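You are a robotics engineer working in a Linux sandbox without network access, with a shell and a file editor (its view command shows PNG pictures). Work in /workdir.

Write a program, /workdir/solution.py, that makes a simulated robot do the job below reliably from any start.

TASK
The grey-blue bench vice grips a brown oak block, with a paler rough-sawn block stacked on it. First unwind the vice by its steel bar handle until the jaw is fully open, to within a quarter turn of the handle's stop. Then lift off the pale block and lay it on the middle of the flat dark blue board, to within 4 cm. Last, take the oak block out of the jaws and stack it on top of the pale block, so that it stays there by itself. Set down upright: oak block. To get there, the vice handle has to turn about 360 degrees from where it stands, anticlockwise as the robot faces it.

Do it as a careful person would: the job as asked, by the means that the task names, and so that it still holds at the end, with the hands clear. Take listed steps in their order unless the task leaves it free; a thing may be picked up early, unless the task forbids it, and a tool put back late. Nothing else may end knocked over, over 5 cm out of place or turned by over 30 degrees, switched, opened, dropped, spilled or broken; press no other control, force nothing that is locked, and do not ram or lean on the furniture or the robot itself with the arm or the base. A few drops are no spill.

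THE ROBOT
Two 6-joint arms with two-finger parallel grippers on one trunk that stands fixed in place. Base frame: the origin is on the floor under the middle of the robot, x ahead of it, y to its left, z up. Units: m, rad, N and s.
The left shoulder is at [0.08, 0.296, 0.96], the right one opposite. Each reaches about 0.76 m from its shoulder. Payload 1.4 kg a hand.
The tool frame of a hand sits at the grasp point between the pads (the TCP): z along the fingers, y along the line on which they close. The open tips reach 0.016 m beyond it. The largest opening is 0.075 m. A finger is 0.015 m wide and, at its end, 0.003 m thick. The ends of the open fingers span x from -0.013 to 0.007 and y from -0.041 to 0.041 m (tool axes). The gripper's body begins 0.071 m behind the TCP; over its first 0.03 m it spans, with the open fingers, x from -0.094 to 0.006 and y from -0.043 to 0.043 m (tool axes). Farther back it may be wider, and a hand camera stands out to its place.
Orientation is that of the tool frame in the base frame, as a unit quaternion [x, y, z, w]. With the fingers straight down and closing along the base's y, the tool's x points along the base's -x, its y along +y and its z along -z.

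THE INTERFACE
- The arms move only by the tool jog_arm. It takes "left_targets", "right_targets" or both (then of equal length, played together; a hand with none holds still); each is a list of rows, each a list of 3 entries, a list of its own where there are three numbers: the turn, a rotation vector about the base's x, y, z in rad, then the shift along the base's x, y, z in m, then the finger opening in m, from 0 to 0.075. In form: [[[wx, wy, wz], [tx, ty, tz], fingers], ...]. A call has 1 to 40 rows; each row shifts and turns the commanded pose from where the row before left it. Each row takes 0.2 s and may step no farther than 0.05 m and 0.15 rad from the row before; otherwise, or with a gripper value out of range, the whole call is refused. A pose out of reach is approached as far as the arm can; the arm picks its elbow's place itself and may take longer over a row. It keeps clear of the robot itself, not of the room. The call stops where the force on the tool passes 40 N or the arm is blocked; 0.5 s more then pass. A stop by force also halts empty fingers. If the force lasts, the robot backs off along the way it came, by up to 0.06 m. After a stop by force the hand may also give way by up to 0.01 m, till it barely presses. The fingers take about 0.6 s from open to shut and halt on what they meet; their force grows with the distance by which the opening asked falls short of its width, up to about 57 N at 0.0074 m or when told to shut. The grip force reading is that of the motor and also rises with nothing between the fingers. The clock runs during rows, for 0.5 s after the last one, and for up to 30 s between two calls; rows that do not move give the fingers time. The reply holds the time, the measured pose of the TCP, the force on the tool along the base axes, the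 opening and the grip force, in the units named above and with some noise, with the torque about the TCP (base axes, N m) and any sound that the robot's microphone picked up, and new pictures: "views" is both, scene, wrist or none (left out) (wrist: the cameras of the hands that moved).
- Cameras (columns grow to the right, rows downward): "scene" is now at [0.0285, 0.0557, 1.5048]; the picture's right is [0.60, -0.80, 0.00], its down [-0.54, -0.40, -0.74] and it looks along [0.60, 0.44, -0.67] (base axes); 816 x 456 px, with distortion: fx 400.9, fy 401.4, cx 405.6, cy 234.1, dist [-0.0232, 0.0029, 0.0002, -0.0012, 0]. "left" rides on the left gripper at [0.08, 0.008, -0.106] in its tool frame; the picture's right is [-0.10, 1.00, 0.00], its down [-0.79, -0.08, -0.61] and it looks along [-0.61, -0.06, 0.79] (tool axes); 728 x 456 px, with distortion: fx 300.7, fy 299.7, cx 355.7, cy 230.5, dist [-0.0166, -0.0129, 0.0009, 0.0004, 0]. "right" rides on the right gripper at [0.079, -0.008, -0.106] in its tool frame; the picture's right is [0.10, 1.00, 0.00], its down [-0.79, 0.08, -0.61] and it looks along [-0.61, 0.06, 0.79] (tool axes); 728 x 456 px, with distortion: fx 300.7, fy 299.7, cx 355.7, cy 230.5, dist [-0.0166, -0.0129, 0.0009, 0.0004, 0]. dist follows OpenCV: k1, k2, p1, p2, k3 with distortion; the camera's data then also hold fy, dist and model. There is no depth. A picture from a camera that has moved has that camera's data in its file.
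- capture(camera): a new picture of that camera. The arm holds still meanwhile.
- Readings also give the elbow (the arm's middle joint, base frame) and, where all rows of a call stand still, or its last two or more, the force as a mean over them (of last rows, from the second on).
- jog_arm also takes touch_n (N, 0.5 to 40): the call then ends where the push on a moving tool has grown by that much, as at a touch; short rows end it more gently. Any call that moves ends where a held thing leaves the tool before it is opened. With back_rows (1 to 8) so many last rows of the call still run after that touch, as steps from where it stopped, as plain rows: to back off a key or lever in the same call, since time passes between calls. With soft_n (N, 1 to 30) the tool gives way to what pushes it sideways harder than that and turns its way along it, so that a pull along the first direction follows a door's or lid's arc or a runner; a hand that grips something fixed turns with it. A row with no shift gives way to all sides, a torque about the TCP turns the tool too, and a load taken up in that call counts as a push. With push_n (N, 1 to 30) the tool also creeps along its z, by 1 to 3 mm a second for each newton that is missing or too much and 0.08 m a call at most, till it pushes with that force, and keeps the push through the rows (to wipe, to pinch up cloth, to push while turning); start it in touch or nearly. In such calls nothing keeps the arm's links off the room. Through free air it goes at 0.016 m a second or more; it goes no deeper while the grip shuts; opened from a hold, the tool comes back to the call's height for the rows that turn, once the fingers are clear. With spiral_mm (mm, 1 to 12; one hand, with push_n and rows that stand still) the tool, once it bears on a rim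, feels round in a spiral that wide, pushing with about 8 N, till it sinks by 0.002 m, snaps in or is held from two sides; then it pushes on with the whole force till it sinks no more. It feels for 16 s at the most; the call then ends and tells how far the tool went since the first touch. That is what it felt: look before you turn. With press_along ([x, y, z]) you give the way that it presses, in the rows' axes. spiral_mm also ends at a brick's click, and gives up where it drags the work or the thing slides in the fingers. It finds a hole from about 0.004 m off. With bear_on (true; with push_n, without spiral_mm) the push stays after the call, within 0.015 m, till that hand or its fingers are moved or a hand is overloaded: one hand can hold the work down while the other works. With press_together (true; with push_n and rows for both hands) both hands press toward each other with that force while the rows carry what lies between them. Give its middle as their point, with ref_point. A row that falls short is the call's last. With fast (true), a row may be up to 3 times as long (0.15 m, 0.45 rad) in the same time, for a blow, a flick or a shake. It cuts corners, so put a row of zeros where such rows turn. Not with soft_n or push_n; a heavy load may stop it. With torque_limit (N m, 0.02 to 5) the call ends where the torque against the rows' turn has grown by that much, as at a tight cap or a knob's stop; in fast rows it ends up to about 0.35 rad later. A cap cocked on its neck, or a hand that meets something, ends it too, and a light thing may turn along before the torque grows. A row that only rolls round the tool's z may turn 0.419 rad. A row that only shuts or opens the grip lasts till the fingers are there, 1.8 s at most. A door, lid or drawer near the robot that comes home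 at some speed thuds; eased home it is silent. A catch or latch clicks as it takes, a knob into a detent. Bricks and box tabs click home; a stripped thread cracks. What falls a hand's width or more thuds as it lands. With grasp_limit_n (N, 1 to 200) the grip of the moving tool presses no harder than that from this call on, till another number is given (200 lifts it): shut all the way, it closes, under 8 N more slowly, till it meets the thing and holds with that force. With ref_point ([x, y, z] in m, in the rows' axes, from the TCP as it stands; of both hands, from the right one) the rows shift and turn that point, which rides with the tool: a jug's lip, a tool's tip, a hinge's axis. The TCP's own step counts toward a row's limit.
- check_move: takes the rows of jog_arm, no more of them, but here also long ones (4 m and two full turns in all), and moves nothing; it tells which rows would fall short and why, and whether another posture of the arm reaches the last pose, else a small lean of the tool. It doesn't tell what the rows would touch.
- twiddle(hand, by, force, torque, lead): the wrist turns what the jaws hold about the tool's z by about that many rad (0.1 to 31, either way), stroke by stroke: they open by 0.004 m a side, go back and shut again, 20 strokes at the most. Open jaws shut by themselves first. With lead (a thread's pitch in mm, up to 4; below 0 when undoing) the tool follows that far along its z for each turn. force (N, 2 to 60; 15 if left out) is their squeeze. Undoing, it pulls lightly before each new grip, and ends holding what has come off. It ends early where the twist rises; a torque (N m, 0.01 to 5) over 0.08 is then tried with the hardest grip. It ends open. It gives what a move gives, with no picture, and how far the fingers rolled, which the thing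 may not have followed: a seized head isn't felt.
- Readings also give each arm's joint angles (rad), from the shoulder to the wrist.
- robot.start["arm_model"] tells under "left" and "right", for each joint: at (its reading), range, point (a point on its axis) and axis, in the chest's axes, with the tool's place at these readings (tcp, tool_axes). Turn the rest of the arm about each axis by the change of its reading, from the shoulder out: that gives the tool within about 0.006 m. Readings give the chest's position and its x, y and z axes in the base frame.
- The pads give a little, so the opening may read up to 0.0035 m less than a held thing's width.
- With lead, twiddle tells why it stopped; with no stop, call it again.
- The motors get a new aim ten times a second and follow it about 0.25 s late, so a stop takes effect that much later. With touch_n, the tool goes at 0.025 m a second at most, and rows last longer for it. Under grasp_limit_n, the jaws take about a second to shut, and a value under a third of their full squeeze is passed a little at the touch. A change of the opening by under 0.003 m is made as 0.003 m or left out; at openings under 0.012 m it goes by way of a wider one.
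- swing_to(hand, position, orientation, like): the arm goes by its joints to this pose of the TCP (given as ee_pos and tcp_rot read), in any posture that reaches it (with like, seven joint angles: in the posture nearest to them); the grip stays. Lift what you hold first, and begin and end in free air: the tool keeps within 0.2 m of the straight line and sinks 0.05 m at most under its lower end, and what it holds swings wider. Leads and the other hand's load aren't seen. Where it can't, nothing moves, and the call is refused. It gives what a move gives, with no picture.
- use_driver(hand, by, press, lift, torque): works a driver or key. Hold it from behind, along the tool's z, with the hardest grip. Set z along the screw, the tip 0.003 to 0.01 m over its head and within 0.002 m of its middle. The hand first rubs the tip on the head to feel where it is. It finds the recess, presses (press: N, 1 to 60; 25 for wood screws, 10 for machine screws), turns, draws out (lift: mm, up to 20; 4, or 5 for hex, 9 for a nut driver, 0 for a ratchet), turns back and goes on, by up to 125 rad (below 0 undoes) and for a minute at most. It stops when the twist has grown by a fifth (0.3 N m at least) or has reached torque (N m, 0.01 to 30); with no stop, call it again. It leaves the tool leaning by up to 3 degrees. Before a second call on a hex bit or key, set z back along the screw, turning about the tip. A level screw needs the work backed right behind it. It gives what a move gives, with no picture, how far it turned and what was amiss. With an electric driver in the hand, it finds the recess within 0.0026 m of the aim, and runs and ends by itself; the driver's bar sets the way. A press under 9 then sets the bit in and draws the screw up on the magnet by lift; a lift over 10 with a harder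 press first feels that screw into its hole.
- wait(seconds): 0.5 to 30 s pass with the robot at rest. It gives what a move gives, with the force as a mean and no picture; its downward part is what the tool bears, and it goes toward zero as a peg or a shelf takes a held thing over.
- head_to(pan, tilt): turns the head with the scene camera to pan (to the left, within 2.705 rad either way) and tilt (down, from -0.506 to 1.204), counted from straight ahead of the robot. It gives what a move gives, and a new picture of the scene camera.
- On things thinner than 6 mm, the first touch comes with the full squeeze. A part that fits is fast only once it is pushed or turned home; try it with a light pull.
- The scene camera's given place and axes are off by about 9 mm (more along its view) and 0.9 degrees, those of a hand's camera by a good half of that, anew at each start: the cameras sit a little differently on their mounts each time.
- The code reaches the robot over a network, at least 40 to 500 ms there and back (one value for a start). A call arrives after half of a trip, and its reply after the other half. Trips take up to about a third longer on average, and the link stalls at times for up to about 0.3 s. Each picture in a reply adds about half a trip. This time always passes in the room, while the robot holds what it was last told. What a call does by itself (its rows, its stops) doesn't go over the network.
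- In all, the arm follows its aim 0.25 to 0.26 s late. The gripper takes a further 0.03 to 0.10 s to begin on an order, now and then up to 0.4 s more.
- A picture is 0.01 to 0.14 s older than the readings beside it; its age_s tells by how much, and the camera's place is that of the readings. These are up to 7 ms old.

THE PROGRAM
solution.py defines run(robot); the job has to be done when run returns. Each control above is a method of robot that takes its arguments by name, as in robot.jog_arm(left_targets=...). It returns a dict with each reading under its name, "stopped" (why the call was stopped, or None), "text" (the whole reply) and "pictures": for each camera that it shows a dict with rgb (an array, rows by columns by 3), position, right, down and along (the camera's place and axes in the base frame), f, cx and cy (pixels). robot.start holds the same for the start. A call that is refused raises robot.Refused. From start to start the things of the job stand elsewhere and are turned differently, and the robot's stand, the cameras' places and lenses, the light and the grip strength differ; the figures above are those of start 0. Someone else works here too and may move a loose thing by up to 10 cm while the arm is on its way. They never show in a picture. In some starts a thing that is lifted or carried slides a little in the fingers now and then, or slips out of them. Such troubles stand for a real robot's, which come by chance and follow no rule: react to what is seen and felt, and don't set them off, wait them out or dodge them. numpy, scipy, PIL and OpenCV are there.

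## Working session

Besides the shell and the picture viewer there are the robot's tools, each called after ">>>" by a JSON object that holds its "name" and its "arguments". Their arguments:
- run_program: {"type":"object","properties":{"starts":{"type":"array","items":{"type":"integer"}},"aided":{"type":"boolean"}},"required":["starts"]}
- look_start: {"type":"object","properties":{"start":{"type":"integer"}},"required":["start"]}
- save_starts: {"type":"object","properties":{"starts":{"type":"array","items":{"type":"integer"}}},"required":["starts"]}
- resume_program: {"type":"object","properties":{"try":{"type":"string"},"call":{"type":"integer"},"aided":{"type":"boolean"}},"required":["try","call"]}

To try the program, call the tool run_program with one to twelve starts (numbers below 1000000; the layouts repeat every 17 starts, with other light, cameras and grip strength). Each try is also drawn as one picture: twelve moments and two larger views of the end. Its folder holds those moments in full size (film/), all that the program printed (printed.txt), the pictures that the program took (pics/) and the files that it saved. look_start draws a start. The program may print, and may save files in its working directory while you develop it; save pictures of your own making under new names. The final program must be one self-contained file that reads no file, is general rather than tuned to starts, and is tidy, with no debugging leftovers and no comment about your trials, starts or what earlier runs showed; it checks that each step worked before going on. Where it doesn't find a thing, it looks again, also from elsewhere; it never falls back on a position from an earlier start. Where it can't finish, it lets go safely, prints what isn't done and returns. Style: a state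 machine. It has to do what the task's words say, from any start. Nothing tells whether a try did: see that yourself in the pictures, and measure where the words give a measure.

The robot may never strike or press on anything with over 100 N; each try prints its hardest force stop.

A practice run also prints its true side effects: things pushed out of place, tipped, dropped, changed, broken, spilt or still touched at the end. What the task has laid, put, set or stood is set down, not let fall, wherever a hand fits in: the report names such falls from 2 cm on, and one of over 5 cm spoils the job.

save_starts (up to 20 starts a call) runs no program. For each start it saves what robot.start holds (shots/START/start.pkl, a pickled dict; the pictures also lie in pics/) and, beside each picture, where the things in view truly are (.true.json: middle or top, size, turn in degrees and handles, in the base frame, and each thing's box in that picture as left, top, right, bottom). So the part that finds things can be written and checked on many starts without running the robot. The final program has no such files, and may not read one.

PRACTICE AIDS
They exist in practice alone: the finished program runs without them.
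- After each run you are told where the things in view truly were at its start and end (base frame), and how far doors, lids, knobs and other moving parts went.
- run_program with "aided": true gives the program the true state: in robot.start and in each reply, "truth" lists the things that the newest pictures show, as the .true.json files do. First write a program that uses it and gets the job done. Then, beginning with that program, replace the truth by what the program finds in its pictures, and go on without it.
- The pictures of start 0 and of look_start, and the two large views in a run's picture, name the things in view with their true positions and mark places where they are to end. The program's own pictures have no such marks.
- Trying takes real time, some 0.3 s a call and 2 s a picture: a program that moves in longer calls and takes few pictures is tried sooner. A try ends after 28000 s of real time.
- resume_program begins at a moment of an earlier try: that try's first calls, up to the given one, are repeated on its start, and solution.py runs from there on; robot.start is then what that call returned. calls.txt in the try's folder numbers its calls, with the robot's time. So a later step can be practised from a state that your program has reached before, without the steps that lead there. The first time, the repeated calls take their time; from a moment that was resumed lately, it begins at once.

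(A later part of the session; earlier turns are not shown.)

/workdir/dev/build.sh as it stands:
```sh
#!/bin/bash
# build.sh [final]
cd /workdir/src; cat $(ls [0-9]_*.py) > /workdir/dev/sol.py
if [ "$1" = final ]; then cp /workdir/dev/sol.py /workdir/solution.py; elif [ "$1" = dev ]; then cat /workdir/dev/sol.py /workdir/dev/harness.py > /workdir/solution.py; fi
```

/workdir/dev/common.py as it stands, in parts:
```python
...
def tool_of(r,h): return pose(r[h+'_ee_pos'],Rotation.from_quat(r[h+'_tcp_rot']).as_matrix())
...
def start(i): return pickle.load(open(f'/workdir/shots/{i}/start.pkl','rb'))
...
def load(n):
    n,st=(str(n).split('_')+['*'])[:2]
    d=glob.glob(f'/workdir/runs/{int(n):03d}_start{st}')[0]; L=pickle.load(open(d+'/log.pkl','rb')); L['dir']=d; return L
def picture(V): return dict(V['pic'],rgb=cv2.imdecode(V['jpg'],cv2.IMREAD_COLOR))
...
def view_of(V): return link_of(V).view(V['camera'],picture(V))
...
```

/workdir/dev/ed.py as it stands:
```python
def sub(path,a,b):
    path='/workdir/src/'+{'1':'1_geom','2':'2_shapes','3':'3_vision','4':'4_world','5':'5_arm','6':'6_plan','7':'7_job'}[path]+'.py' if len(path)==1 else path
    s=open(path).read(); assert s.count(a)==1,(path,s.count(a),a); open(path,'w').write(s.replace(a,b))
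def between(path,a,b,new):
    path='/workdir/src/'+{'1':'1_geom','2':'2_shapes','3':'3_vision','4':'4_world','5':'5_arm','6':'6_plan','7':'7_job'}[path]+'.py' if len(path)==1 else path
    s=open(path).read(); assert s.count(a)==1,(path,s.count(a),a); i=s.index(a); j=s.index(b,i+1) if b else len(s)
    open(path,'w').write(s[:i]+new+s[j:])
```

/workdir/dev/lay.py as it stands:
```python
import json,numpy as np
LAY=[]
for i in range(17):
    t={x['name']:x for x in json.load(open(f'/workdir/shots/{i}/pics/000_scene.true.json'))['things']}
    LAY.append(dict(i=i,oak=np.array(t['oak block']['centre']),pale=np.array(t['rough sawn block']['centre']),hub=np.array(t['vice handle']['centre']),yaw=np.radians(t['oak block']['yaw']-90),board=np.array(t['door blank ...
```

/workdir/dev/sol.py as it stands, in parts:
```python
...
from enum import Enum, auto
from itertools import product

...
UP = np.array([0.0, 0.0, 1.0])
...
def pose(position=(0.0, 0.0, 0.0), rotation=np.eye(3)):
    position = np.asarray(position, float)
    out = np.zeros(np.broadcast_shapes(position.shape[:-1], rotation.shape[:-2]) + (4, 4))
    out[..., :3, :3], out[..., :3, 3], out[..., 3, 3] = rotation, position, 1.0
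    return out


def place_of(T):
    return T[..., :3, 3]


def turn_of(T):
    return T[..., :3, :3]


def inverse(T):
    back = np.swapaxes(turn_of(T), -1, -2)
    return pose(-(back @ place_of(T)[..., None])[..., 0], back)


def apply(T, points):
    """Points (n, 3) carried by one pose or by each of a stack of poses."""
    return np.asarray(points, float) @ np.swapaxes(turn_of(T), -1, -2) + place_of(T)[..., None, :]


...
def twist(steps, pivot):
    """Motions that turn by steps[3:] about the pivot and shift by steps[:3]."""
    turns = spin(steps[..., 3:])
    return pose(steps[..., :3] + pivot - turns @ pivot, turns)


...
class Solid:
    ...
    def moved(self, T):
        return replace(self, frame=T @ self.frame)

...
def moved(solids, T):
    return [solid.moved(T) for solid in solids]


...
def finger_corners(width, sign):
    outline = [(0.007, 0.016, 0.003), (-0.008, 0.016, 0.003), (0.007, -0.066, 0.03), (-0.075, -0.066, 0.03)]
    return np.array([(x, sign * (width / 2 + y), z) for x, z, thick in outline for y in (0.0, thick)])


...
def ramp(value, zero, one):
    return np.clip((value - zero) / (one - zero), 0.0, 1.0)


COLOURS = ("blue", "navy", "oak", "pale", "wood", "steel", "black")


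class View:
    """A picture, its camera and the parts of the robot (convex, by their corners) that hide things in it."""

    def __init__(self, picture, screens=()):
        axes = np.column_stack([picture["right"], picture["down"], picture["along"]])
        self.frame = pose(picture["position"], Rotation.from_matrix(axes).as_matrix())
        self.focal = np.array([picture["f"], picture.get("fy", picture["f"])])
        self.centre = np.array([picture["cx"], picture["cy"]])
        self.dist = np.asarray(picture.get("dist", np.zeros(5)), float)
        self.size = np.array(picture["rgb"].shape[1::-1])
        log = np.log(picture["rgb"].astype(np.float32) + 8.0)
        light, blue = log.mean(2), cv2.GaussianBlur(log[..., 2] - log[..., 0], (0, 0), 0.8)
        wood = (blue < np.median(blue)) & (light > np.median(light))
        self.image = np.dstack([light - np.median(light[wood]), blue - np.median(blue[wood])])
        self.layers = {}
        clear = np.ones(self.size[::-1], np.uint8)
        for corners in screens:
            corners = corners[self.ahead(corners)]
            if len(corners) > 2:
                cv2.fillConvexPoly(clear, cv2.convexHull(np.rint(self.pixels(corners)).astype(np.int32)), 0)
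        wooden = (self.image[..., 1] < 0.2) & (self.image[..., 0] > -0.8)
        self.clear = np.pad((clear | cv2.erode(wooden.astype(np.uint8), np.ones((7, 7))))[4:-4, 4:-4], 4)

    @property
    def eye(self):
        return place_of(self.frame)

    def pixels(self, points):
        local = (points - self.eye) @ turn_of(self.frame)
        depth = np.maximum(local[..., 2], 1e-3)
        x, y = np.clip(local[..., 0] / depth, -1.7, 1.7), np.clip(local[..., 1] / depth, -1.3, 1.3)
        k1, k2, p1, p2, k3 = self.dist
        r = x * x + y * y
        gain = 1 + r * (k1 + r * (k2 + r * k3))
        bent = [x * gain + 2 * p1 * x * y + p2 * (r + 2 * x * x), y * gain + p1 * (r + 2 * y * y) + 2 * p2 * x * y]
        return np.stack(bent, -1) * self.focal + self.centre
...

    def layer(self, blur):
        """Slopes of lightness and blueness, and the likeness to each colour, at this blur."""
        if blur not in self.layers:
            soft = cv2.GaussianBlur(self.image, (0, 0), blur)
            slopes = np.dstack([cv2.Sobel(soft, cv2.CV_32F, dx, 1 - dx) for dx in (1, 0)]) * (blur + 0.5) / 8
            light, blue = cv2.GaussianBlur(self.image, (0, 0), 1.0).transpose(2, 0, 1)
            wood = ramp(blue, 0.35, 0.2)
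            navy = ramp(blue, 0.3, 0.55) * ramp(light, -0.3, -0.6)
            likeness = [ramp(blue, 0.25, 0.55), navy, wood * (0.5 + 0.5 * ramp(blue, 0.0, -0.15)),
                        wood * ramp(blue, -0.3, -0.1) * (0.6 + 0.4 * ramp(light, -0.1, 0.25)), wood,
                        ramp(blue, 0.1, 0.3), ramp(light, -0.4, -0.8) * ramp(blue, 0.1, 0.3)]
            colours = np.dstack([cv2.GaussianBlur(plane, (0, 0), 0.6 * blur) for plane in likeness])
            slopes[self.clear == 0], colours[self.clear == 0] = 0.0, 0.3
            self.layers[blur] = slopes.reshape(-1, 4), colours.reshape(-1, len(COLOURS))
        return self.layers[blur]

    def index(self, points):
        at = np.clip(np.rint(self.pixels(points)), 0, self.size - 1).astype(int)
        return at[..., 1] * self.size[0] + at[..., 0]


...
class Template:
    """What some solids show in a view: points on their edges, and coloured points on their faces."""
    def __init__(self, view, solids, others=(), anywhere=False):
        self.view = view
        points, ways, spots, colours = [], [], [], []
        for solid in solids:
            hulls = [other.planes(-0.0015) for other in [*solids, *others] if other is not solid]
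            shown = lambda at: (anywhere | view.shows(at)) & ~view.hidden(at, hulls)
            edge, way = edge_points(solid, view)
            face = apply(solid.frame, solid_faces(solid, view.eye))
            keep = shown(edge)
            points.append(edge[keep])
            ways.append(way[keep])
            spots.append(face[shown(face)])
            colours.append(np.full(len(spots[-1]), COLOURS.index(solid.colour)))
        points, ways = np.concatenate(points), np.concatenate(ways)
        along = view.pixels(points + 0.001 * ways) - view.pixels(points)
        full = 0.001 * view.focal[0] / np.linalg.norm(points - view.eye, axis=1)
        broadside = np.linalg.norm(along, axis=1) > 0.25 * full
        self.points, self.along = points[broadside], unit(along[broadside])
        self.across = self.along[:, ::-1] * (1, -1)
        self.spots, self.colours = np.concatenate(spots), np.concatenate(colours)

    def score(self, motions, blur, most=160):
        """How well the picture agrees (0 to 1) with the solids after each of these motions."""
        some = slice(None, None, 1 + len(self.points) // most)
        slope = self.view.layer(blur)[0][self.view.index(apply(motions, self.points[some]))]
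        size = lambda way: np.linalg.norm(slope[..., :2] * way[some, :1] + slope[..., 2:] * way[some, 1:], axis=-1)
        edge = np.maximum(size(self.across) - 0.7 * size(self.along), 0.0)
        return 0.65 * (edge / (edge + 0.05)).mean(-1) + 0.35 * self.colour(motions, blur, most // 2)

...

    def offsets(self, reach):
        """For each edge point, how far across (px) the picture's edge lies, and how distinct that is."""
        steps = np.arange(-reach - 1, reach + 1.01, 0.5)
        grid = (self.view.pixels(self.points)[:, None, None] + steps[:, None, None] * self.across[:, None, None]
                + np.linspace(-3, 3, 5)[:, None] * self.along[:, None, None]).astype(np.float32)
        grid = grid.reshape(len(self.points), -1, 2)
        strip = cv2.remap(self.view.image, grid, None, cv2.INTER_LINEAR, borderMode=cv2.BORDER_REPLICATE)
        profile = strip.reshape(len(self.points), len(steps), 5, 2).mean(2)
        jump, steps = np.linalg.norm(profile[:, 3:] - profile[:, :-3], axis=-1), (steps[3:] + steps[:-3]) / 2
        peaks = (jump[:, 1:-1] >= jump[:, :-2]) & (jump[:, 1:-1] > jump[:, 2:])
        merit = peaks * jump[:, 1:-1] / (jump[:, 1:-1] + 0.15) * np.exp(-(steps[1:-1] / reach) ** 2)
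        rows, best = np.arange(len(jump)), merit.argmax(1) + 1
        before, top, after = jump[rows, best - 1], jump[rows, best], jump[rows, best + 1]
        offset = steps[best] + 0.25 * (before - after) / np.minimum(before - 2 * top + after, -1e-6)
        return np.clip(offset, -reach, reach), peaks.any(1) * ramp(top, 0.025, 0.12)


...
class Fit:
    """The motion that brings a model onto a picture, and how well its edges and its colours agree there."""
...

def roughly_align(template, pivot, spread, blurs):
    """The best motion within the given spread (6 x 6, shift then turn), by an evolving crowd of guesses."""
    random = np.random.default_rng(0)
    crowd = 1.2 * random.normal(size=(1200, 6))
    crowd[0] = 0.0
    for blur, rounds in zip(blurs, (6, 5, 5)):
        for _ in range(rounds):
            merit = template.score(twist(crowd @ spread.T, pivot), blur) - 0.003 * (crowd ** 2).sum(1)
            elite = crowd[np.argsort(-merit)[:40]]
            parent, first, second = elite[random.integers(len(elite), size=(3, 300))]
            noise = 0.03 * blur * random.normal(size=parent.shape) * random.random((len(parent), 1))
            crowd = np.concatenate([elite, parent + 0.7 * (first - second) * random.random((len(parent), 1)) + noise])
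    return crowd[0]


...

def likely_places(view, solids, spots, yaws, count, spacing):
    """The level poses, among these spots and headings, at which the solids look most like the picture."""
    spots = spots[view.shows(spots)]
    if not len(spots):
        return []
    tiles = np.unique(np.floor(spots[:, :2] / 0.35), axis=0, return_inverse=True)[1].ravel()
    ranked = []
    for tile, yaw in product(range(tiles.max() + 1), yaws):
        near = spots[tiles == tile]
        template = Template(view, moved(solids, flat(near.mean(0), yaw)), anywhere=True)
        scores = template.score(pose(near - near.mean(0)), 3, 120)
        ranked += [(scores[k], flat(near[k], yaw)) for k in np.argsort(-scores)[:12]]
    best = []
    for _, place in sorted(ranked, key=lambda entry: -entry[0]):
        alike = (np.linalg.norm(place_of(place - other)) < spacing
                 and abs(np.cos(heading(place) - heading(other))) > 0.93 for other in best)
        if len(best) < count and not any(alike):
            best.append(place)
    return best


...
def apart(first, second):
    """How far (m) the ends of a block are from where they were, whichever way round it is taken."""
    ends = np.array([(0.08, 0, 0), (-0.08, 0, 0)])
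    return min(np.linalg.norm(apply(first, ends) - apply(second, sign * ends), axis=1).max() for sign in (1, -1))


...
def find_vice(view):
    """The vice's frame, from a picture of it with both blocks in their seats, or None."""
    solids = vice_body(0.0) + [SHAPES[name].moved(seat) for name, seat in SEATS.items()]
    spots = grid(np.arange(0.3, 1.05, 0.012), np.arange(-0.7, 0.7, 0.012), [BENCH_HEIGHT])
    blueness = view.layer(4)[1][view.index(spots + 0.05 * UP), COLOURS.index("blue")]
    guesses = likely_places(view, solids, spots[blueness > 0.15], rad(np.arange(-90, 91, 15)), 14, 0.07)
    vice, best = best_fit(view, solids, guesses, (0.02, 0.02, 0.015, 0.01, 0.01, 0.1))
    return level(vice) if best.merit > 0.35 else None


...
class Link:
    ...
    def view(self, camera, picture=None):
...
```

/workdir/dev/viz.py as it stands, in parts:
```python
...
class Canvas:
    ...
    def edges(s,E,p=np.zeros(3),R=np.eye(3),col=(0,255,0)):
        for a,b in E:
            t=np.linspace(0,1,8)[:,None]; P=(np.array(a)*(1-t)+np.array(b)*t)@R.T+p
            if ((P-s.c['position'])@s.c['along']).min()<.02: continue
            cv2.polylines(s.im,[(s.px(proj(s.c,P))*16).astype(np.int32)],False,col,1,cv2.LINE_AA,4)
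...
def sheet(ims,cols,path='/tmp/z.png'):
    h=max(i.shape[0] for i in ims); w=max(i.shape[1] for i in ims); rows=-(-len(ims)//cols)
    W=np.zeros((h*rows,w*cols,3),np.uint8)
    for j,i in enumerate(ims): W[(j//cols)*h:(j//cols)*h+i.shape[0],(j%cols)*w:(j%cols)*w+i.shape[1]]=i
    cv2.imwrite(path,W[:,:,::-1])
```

View /tmp/z.png

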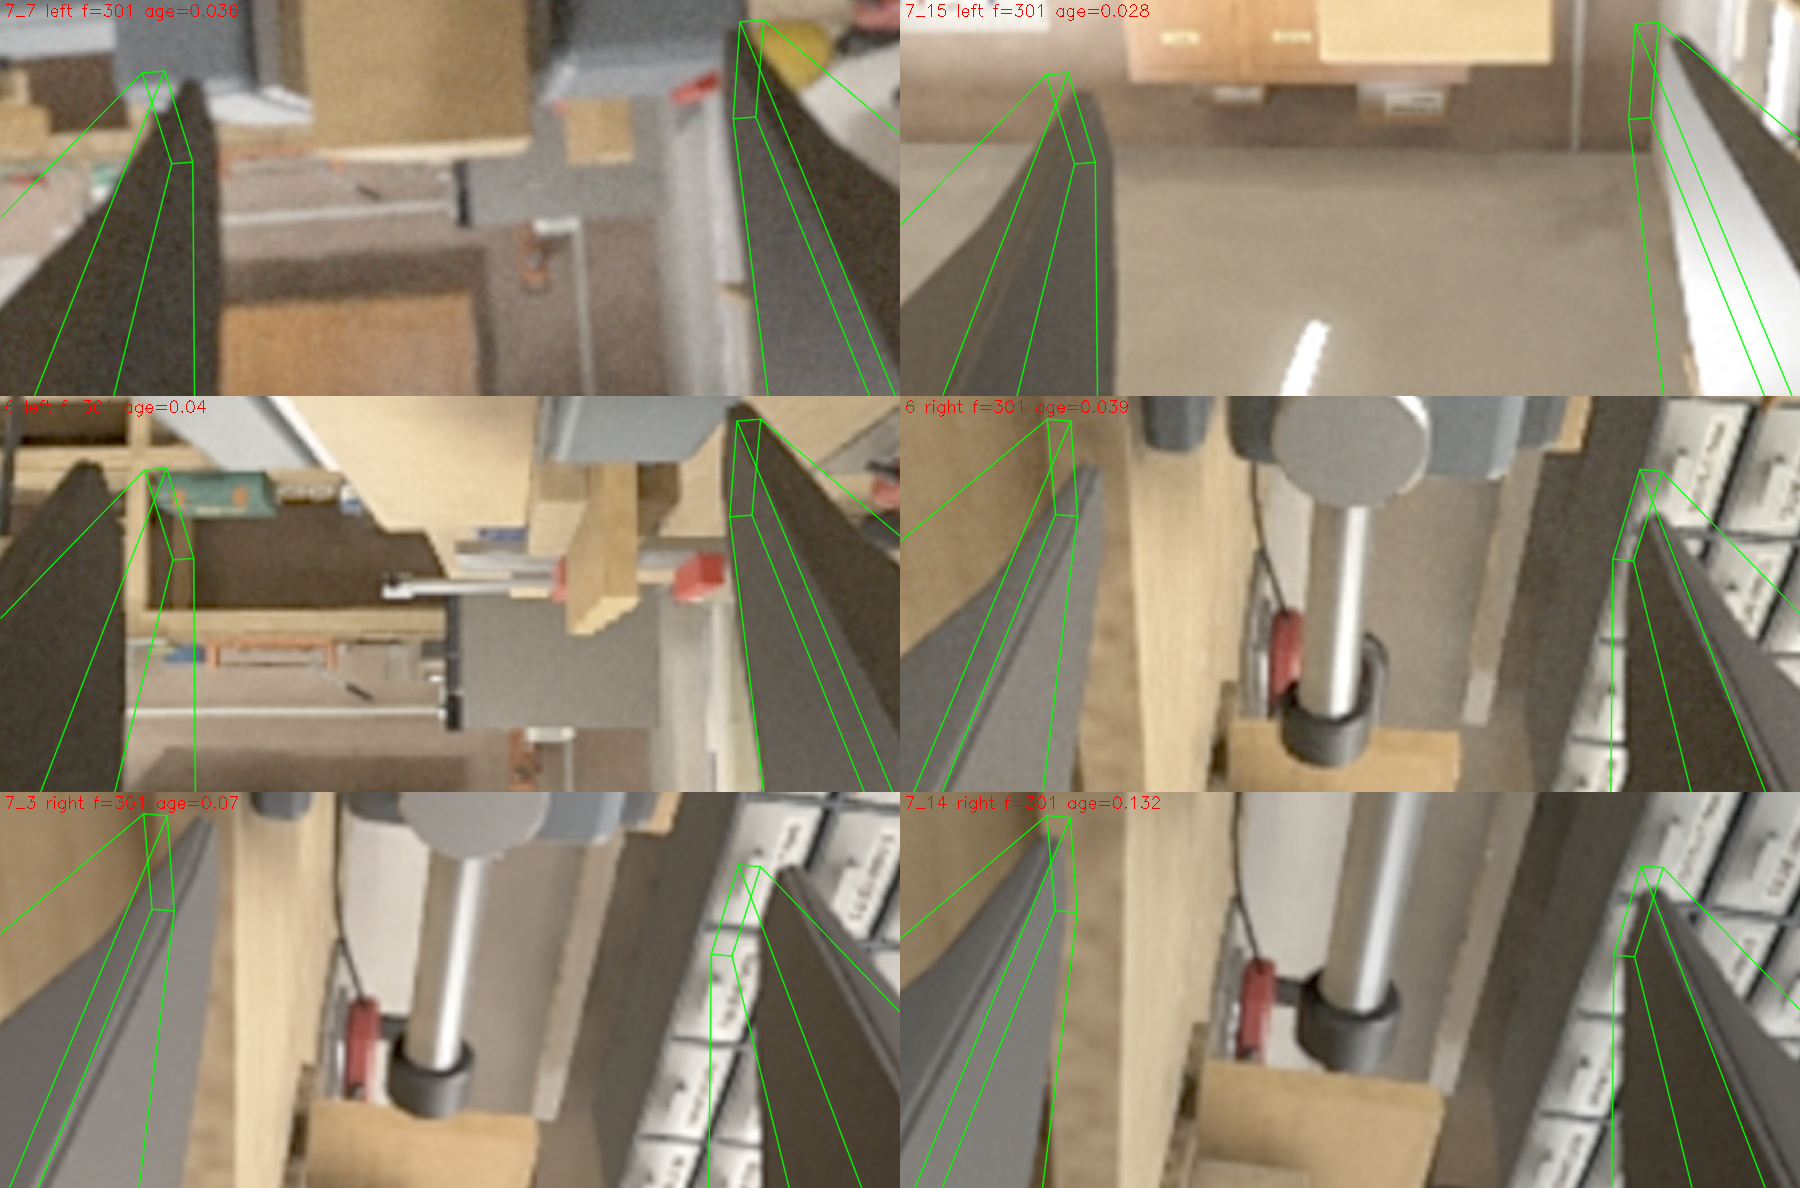

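```bash
cd /workdir && cat > /tmp/g.py <<'E'
import sys; sys.path.insert(0,'/workdir/dev')
from common import *
ims=[]
for i in map(int,sys.argv[1:]):
    s=start(i)
    for side in ('left','right'):
        ims.append(cv2.resize(s['pictures'][side]['rgb'],None,fx=.62,fy=.62,interpolation=cv2.INTER_AREA))
        T=tool_of(s,side); v=View(s['pictures'][side]); print(i,side,place_of(inverse(T)@v.frame),np.degrees(Rotation.from_matrix(turn_of(inverse(T)@v.frame)).as_rotvec()),v.focal,v.centre,v.dist,s[side+'_width'])
sheet(ims,4)
E
python /tmp/g.py 0 1 2 3 6 7 14 15
```

```text
0 left [ 0.079  0.007 -0.106] [-28.532 -31.346  91.849] [300.7 299.7] [355.7 230.5] [-0.017 -0.013  0.001  0.     0.   ] 0.075
0 right [ 0.08  -0.008 -0.107] [-30.556 -27.706  81.105] [300.7 299.7] [355.7 230.5] [-0.017 -0.013  0.001  0.     0.   ] 0.075
1 left [ 0.08   0.007 -0.106] [-28.421 -31.36   91.918] [300.7 299.7] [355.7 230.5] [-0.017 -0.013  0.001  0.     0.   ] 0.0751
1 right [ 0.08  -0.008 -0.107] [-30.609 -27.662  81.26 ] [300.7 299.7] [355.7 230.5] [-0.017 -0.013  0.001  0.     0.   ] 0.0751
2 left [ 0.079  0.009 -0.106] [-28.514 -31.413  91.628] [300.7 299.7] [355.7 230.5] [-0.017 -0.013  0.001  0.     0.   ] 0.075
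2 right [ 0.078 -0.008 -0.107] [-30.677 -27.853  80.946] [300.7 299.7] [355.7 230.5] [-0.017 -0.013  0.001  0.     0.   ] 0.075
3 left [ 0.081  0.008 -0.106] [-28.486 -31.555  91.747] [300.7 299.7] [355.7 230.5] [-0.017 -0.013  0.001  0.     0.   ] 0.0749
3 right [ 0.08  -0.007 -0.107] [-30.587 -27.791  81.029] [300.7 299.7] [355.7 230.5] [-0.017 -0.013  0.001  0.     0.   ] 0.0749
6 left [ 0.08   0.007 -0.106] [-28.523 -31.287  91.864] [300.7 299.7] [355.7 230.5] [-0.017 -0.013  0.001  0.     0.   ] 0.075
6 right [ 0.08  -0.008 -0.107] [-30.563 -27.785  81.129] [300.7 299.7] [355.7 230.5] [-0.017 -0.013  0.001  0.     0.   ] 0.075
7 left [ 0.078  0.007 -0.104] [-28.617 -31.3    91.774] [300.7 299.7] [355.7 230.5] [-0.017 -0.013  0.001  0.     0.   ] 0.0752
7 right [ 0.08  -0.009 -0.106] [-30.689 -27.669  81.125] [300.7 299.7] [355.7 230.5] [-0.017 -0.013  0.001  0.     0.   ] 0.0752
14 left [ 0.08   0.008 -0.106] [-28.484 -31.436  91.749] [300.7 299.7] [355.7 230.5] [-0.017 -0.013  0.001  0.     0.   ] 0.075
14 right [ 0.079 -0.007 -0.107] [-30.471 -27.669  81.021] [300.7 299.7] [355.7 230.5] [-0.017 -0.013  0.001  0.     0.   ] 0.075
15 left [ 0.08   0.008 -0.106] [-28.506 -31.397  91.742] [300.7 299.7] [355.7 230.5] [-0.017 -0.013  0.001  0.     0.   ] 0.0749
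15 right [ 0.079 -0.007 -0.107] [-30.683 -27.665  81.166] [300.7 299.7] [355.7 230.5] [-0.017 -0.013  0.001  0.     0.   ] 0.0749
```

View /tmp/z.png

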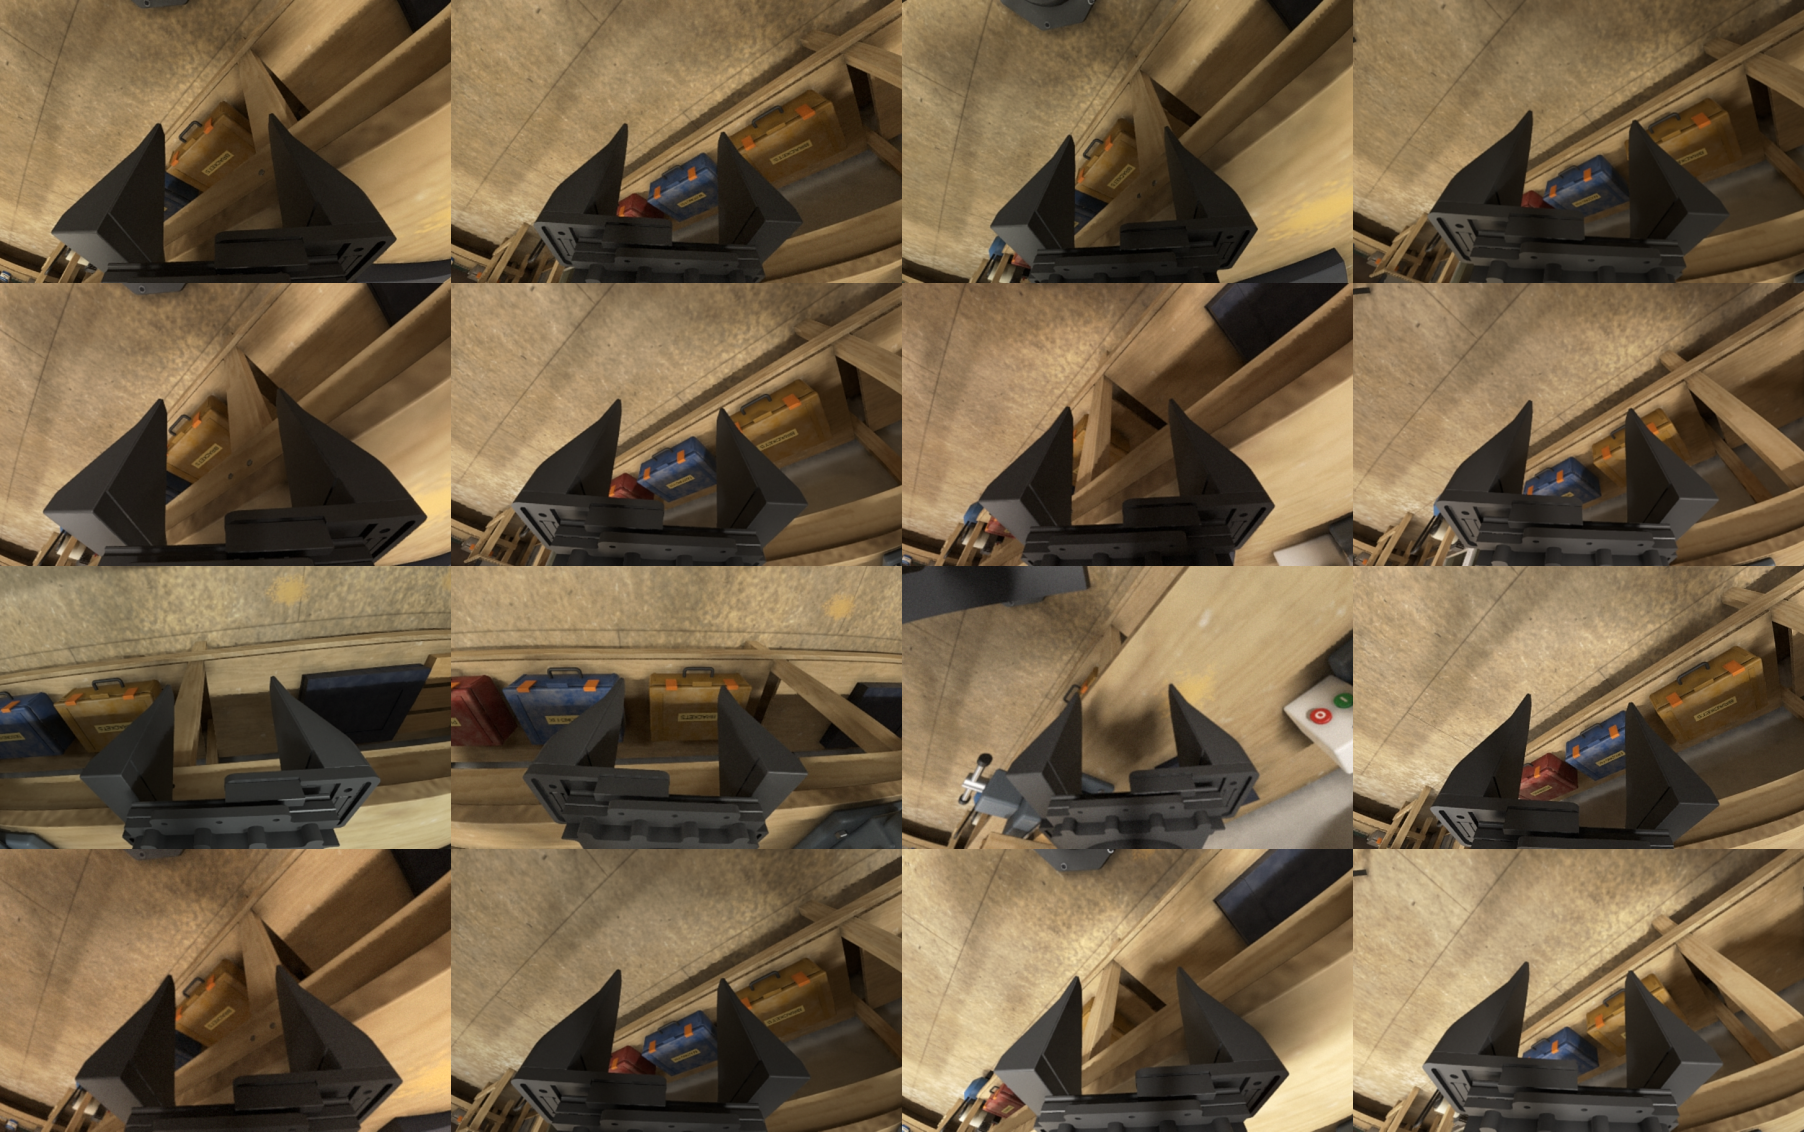

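```bash
cd /workdir && cat > /tmp/g.py <<'E'
import sys; sys.path.insert(0,'/workdir/dev')
from common import *
ims=[]
for i,side in ((14,'left'),(15,'right')):
    s=start(i); p={k:(np.array(x) if isinstance(x,list) else x) for k,x in s['pictures'][side].items()}
    c=Canvas(p,(80,160,680,420),2.6); c.im=(255*(c.im/255.)**.5).astype(np.uint8); T=tool_of(s,side)
    for sg in (1,-1):
        P=finger_corners(.075,sg)
        c.edges([(P[a],P[b]) for a,b in((0,1),(2,3),(0,2),(1,3),(0,4),(1,5),(2,6),(4,5))],place_of(T),turn_of(T))
    ims.append(c.im)
sheet(ims,1)
E
python /tmp/g.py
```

```text
(no output)
```

View /tmp/z.png

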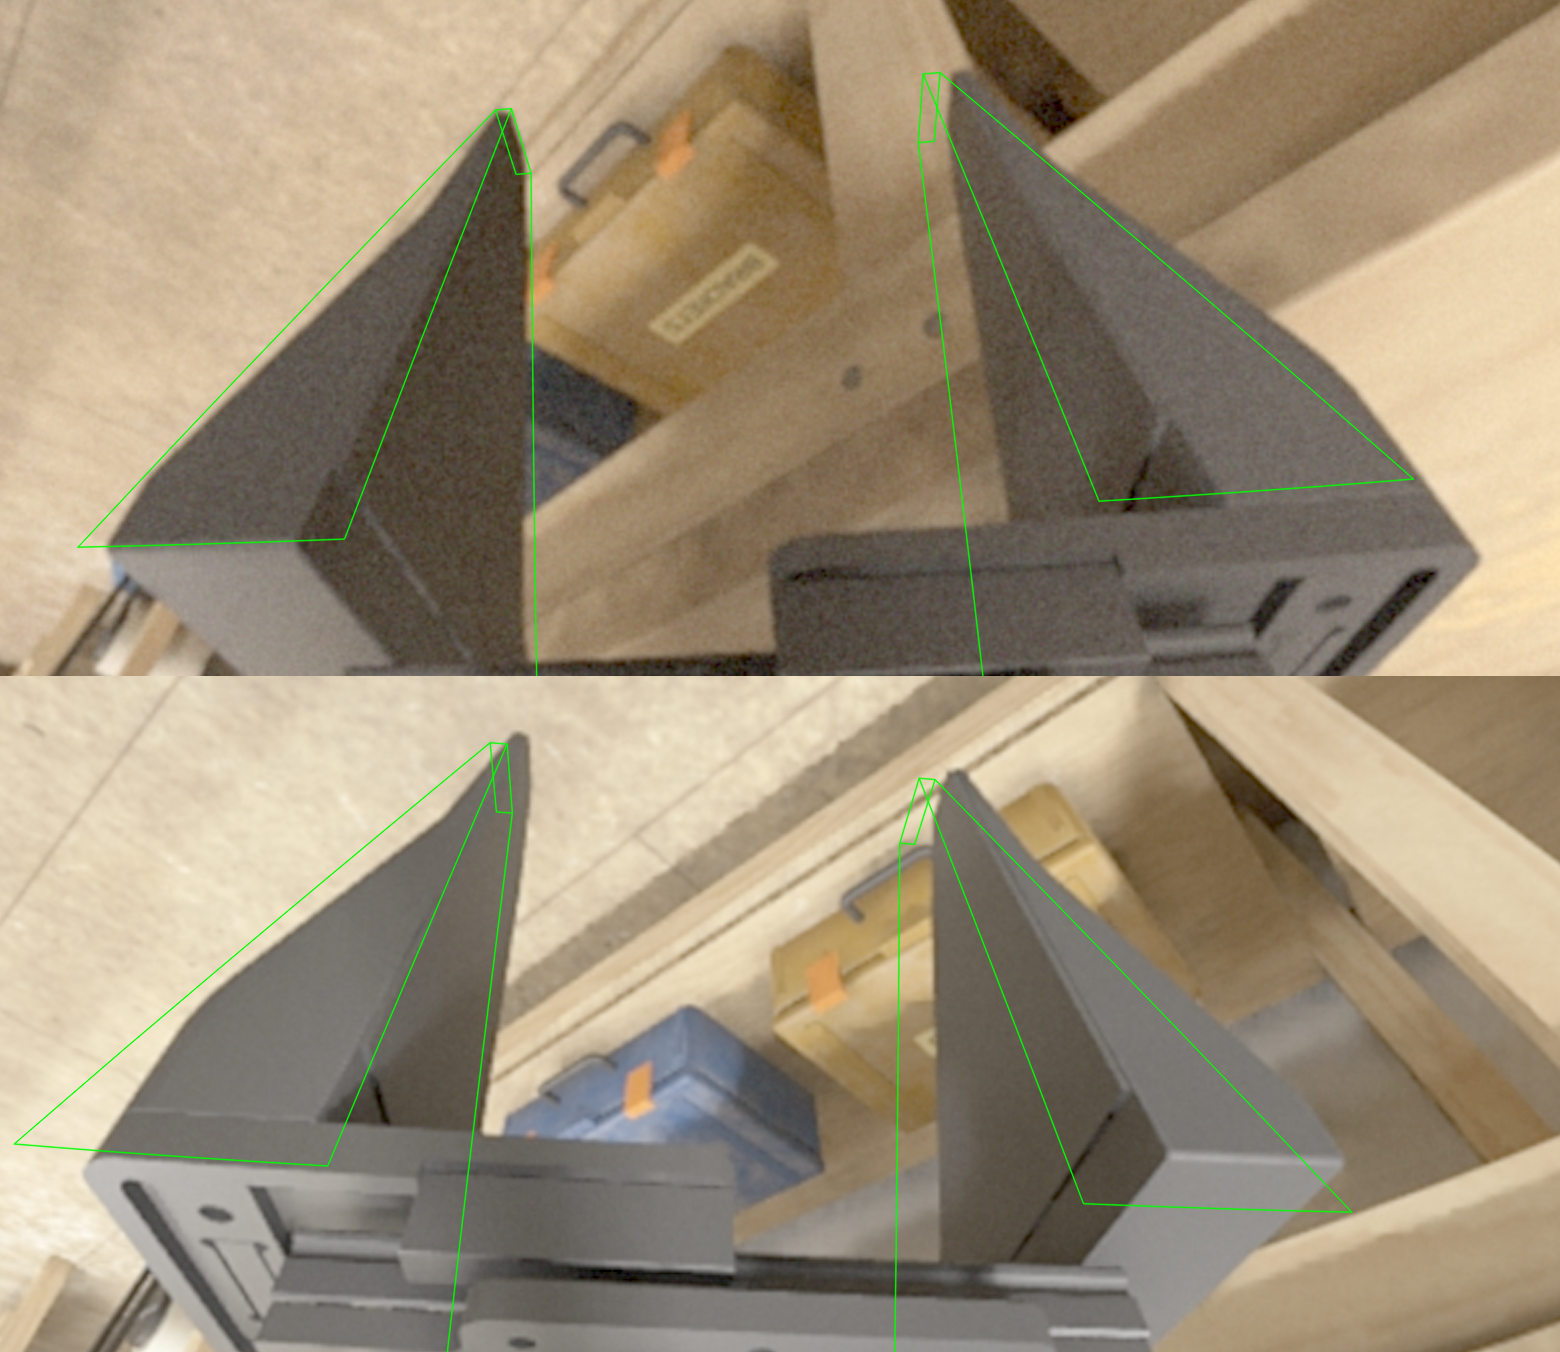

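```bash
cd /workdir && cp -r src /workdir/dev/src_007 && cat > /tmp/l.py <<'E'
import sys; sys.path.insert(0,'/workdir/dev')
from common import *
for run in ('5','6','7_1','7_3','7_6','7_7','7_14','7_15'):
    L=load(run); o=[]
    for i,V in enumerate(L['views']):
        if V['camera']!='scene':
            F=[f for f in L['fits'] if f['view']==i]
            o.append(f"{i}{V['camera'][0]}:{V['state'][:3]}"+(f":{V['move']['name'][0]}" if V['move'] else '')+(f":{F[0]['result']['found']:.2f}" if F else ''))
    print(run,' '.join(o))
E
python /tmp/l.py
```

```text
5 2r:UNW:0.69 3r:UNW:0.60 4r:UNW:0.50 7r:PIC:p:0.63
6 2r:UNW:0.69 3r:UNW:0.69 4r:UNW:0.58 6r:PIC:p:0.55 10l:PIC:p:0.36 12l:PIC:p:0.52 16l:PIC:o:0.57
7_1 2r:UNW:0.70 3r:UNW:0.65 4r:UNW:0.52 7r:PIC:p:0.68 8r:CAR:p 10r:PLA:p 14l:PIC:p:0.78 15l:CAR:p 17l:PLA:p 19l:PLA:p 23l:PIC:o:0.62 24l:CAR:o 26l:PLA:o
7_3 2r:UNW:0.71 3r:UNW:0.68 4r:UNW:0.49 7r:PIC:p:0.57 8r:CAR:p 10r:PLA:p 14l:PIC:p:0.68 15l:CAR:p 17l:PLA:p 21l:PIC:o:0.52 22l:CAR:o 24l:PLA:o
7_6 2l:UNW:0.60
7_7 2r:UNW:0.72 3r:UNW:0.63 4r:UNW:0.57 7l:PIC:p:0.63 8l:CAR:p 10l:PLA:p 14l:PIC:o:0.60 17l:PIC:o:0.49 20l:PIC:o:0.48 23l:PIC:o:0.50 26l:PIC:o:0.53 29l:PIC:o:0.52 32l:PIC:o:0.43 35l:PIC:o:0.51 38l:PIC:o:0.54 41l:PIC:o:0.55
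7_14 2r:UNW:0.61 3r:UNW:0.58 4r:UNW:0.56 7l:PIC:p:0.56 8l:CAR:p 10l:PLA:p 14l:PIC:p:0.62 15l:CAR:p 17l:PLA:p 21l:PIC:o:0.57 22l:CAR:o 24l:PLA:o
7_15 2r:UNW:0.64 3r:UNW:0.66 4r:UNW:0.56 7r:PIC:p:0.66 8r:CAR:p 10r:PLA:p 14l:PIC:p:0.50 17l:PIC:p:0.52 20l:PIC:p:0.44 21l:CAR:p 23l:PLA:p 27l:PIC:o:0.49 30l:PIC:o:0.51 33l:PIC:o:0.46 36l:PIC:o:0.53 39l:PIC:o:0.54 42l:PIC:o:0.57 45l:PIC:o:0.54
```

```bash
cd /workdir && cat > /tmp/e.py <<'E'
import sys; sys.path.insert(0,'/workdir/dev')
from ed import *
sub('3','''COLOURS = ("blue", "navy", "oak", "pale", "wood", "steel", "black")

''','''COLOURS = ("blue", "navy", "oak", "pale", "wood", "steel", "black")
WAYS = 12


def edge_distances(image, clear):
    """How far (px) each pixel lies from a faint and from a strong edge, for each way that edges may face."""
    y, x = np.mgrid[-6:7, -6:7]
    sizes = []
    for angle in np.pi * np.arange(WAYS) / WAYS:
        across, along = x * np.cos(angle) + y * np.sin(angle), y * np.cos(angle) - x * np.sin(angle)
        kernel = across * np.exp(-across ** 2 / 2 - along ** 2 / 14)
        sizes.append(cv2.magnitude(*cv2.split(cv2.filter2D(image, -1, kernel / kernel[across > 0].sum()))))
    top, facing = np.max(sizes, 0), np.pi * np.argmax(sizes, 0) / WAYS
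    at, step = np.dstack(np.indices(top.shape)[::-1]), np.dstack([np.cos(facing), np.sin(facing)])
    beside = [cv2.remap(top, (at + sign * step).astype(np.float32), None, cv2.INTER_LINEAR) for sign in (1, -1)]
    crest = top * (top >= np.maximum(*beside)) * clear
    return [[cv2.distanceTransform(((crest < least) | (size < 0.85 * top)).astype(np.uint8), cv2.DIST_L2, 3)
             for size in sizes] for least in (0.04, 0.12)]

''')
between('3','    def layer(self, blur):','    def index(self','''    @cached_property
    def distances(self):
        return np.array(edge_distances(self.image, self.clear))

    @cached_property
    def likeness(self):
        light, blue = cv2.GaussianBlur(self.image, (0, 0), 1.0).transpose(2, 0, 1)
        wood = ramp(blue, 0.35, 0.2)
        return [ramp(blue, 0.25, 0.55), ramp(blue, 0.3, 0.55) * ramp(light, -0.3, -0.6),
                wood * (0.5 + 0.5 * ramp(blue, 0.0, -0.15)),
                wood * ramp(blue, -0.3, -0.1) * (0.6 + 0.4 * ramp(light, -0.1, 0.25)), wood,
                ramp(blue, 0.1, 0.3), ramp(light, -0.4, -0.8) * ramp(blue, 0.1, 0.3)]

    def layer(self, blur):
        """At this blur, for each pixel: its nearness to edges facing each way, and its likeness to each colour."""
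        if blur not in self.layers:
            near = np.maximum(1 - self.distances / (2.0 * blur + 1.0), 0).mean(0)
            edges = np.array([plane - 0.5 * cv2.blur(plane, (41, 41)) for plane in near])
            colours = np.array([cv2.GaussianBlur(plane, (0, 0), 0.6 * blur) for plane in self.likeness])
            edges[:, self.clear == 0], colours[:, self.clear == 0] = 0.1, 0.3
            self.layers[blur] = edges.reshape(WAYS, -1), colours.reshape(len(COLOURS), -1)
        return self.layers[blur]

''')
sub('1','from itertools','from functools import cached_property\nfrom itertools')
between('3','        slope = self.view.layer(blur)[0]','    def offsets','''        edge = self.view.layer(blur)[0][self.facing[some], self.view.index(apply(motions, self.points[some]))]
        return 0.7 * edge.mean(-1) + 0.3 * self.colour(motions, blur, most // 2)

    def colour(self, motions, blur, most):
        few = slice(None, None, 1 + len(self.spots) // most)
        return self.view.layer(blur)[1][self.colours[few], self.view.index(apply(motions, self.spots[few]))].mean(-1)

''')
sub('3','''        self.spots, self.colours =''','''        self.facing = np.rint(np.arctan2(self.across[:, 1], self.across[:, 0]) * WAYS / np.pi).astype(int) % WAYS
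        self.spots, self.colours =''')
between('3','def roughly_align','def likely_places','''def roughly_align(template, pivot, spread, blurs, tries):
    """Motions within the spread (6 x 6, shift then turn) that suit the picture, from crowds that evolve apart."""
    random, crowds = np.random.default_rng(0), np.arange(tries)[:, None]
    states = 1.2 * random.normal(size=(tries, 800, 6))
    states[0, 0] = 0.0
    for blur in np.repeat(blurs, 5):
        motions = twist(states.reshape(-1, 6) @ spread.T, pivot)
        merit = template.score(motions, blur).reshape(tries, -1) - 0.003 * (states ** 2).sum(-1)
        elite = states[crowds, np.argsort(-merit)[:, :25]]
        parent, first, second = elite[crowds, random.integers(25, size=(3, tries, 200))]
        share, noise = random.random((2, tries, 200, 1)), 0.03 * blur * random.normal(size=parent.shape)
        states = np.concatenate([elite, parent + 0.7 * share[0] * (first - second) + share[1] * noise], 1)
    return states[:, 0]


def polish(view, solids, pivot, spread, others, state):
    """Draw the solids' edges onto those of the picture, from a motion that is nearly right."""
    for reach in (4.0, 3.0, 2.5, 2.0, 2.0):
        motion = twist(spread @ state, pivot)
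        template = Template(view, moved(solids, motion), others)
        if template.scant:
            return Fit(pose())
        offset, weight = template.offsets(reach)
        varied = twist((state + 0.01 * np.eye(6)) @ spread.T, pivot) @ inverse(motion)
        change = view.pixels(apply(varied, template.points)) - view.pixels(template.points)
        slope, step = (change * template.across).sum(-1).T / 0.01, np.zeros(6)
        for _ in range(6):
            trust = 0.5 * weight / (1 + ((offset - slope @ step) / (0.3 * reach)) ** 2) ** 2
            step = np.linalg.solve(slope.T * trust @ slope + np.eye(6), slope.T * trust @ offset - state)
        state = state + step
    found = float(np.mean(weight * (np.abs(offset - slope @ step) < 1.2)))
    return Fit(twist(spread @ state, pivot), found, float(template.colour(pose(), 1, 400)), len(offset))


def fit(view, solids, pivot, spread, others=(), blurs=(4, 2, 1), tries=1):
    """Fit solids to a view as one rigid body that may shift, and turn about the pivot, by about spread."""
    spread, template = np.diag(spread) if np.ndim(spread) == 1 else spread, Template(view, solids, others)
    if template.scant:
        return Fit(pose())
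    states = roughly_align(template, pivot, spread, blurs, tries)
    return max((polish(view, solids, pivot, spread, others, state) for state in states), key=lambda entry: entry.merit)


''')
sub('3','''    def score(self, motions''','''    @property
    def scant(self):
        return len(self.points) < 12 or len(self.spots) < 2

    def score(self, motions''')
sub('4','view.layer(4)[1][view.index(spots + 0.05 * UP), COLOURS.index("blue")]','view.layer(4)[1][COLOURS.index("blue"), view.index(spots + 0.05 * UP)]')
E
python /tmp/e.py && bash dev/build.sh && cat > /tmp/h.py <<'E'
import sys; sys.path.insert(0,'/workdir/dev')
from common import *
L=load('6'); V=L['views'][12]; v=view_of(V); t=time.time(); d=v.distances; print(time.time()-t); t=time.time(); v.layer(4); print(time.time()-t)
ims=[picture(V)['rgb'],np.dstack([(d[0].min(0)==0)*255,(d[1].min(0)==0)*255,v.clear*60]).astype(np.uint8)]
L=load('7_15'); V=L['views'][27]; v=view_of(V); d=v.distances
ims+=[picture(V)['rgb'],np.dstack([(d[0].min(0)==0)*255,(d[1].min(0)==0)*255,v.clear*60]).astype(np.uint8)]
V=L['views'][25]; v=view_of(V); d=v.distances
ims+=[picture(V)['rgb'],np.dstack([(d[0].min(0)==0)*255,(d[1].min(0)==0)*255,v.clear*60]).astype(np.uint8)]
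sheet(ims,2)
E
python /tmp/h.py
```

```text
0.25986552238464355
0.061516523361206055
```

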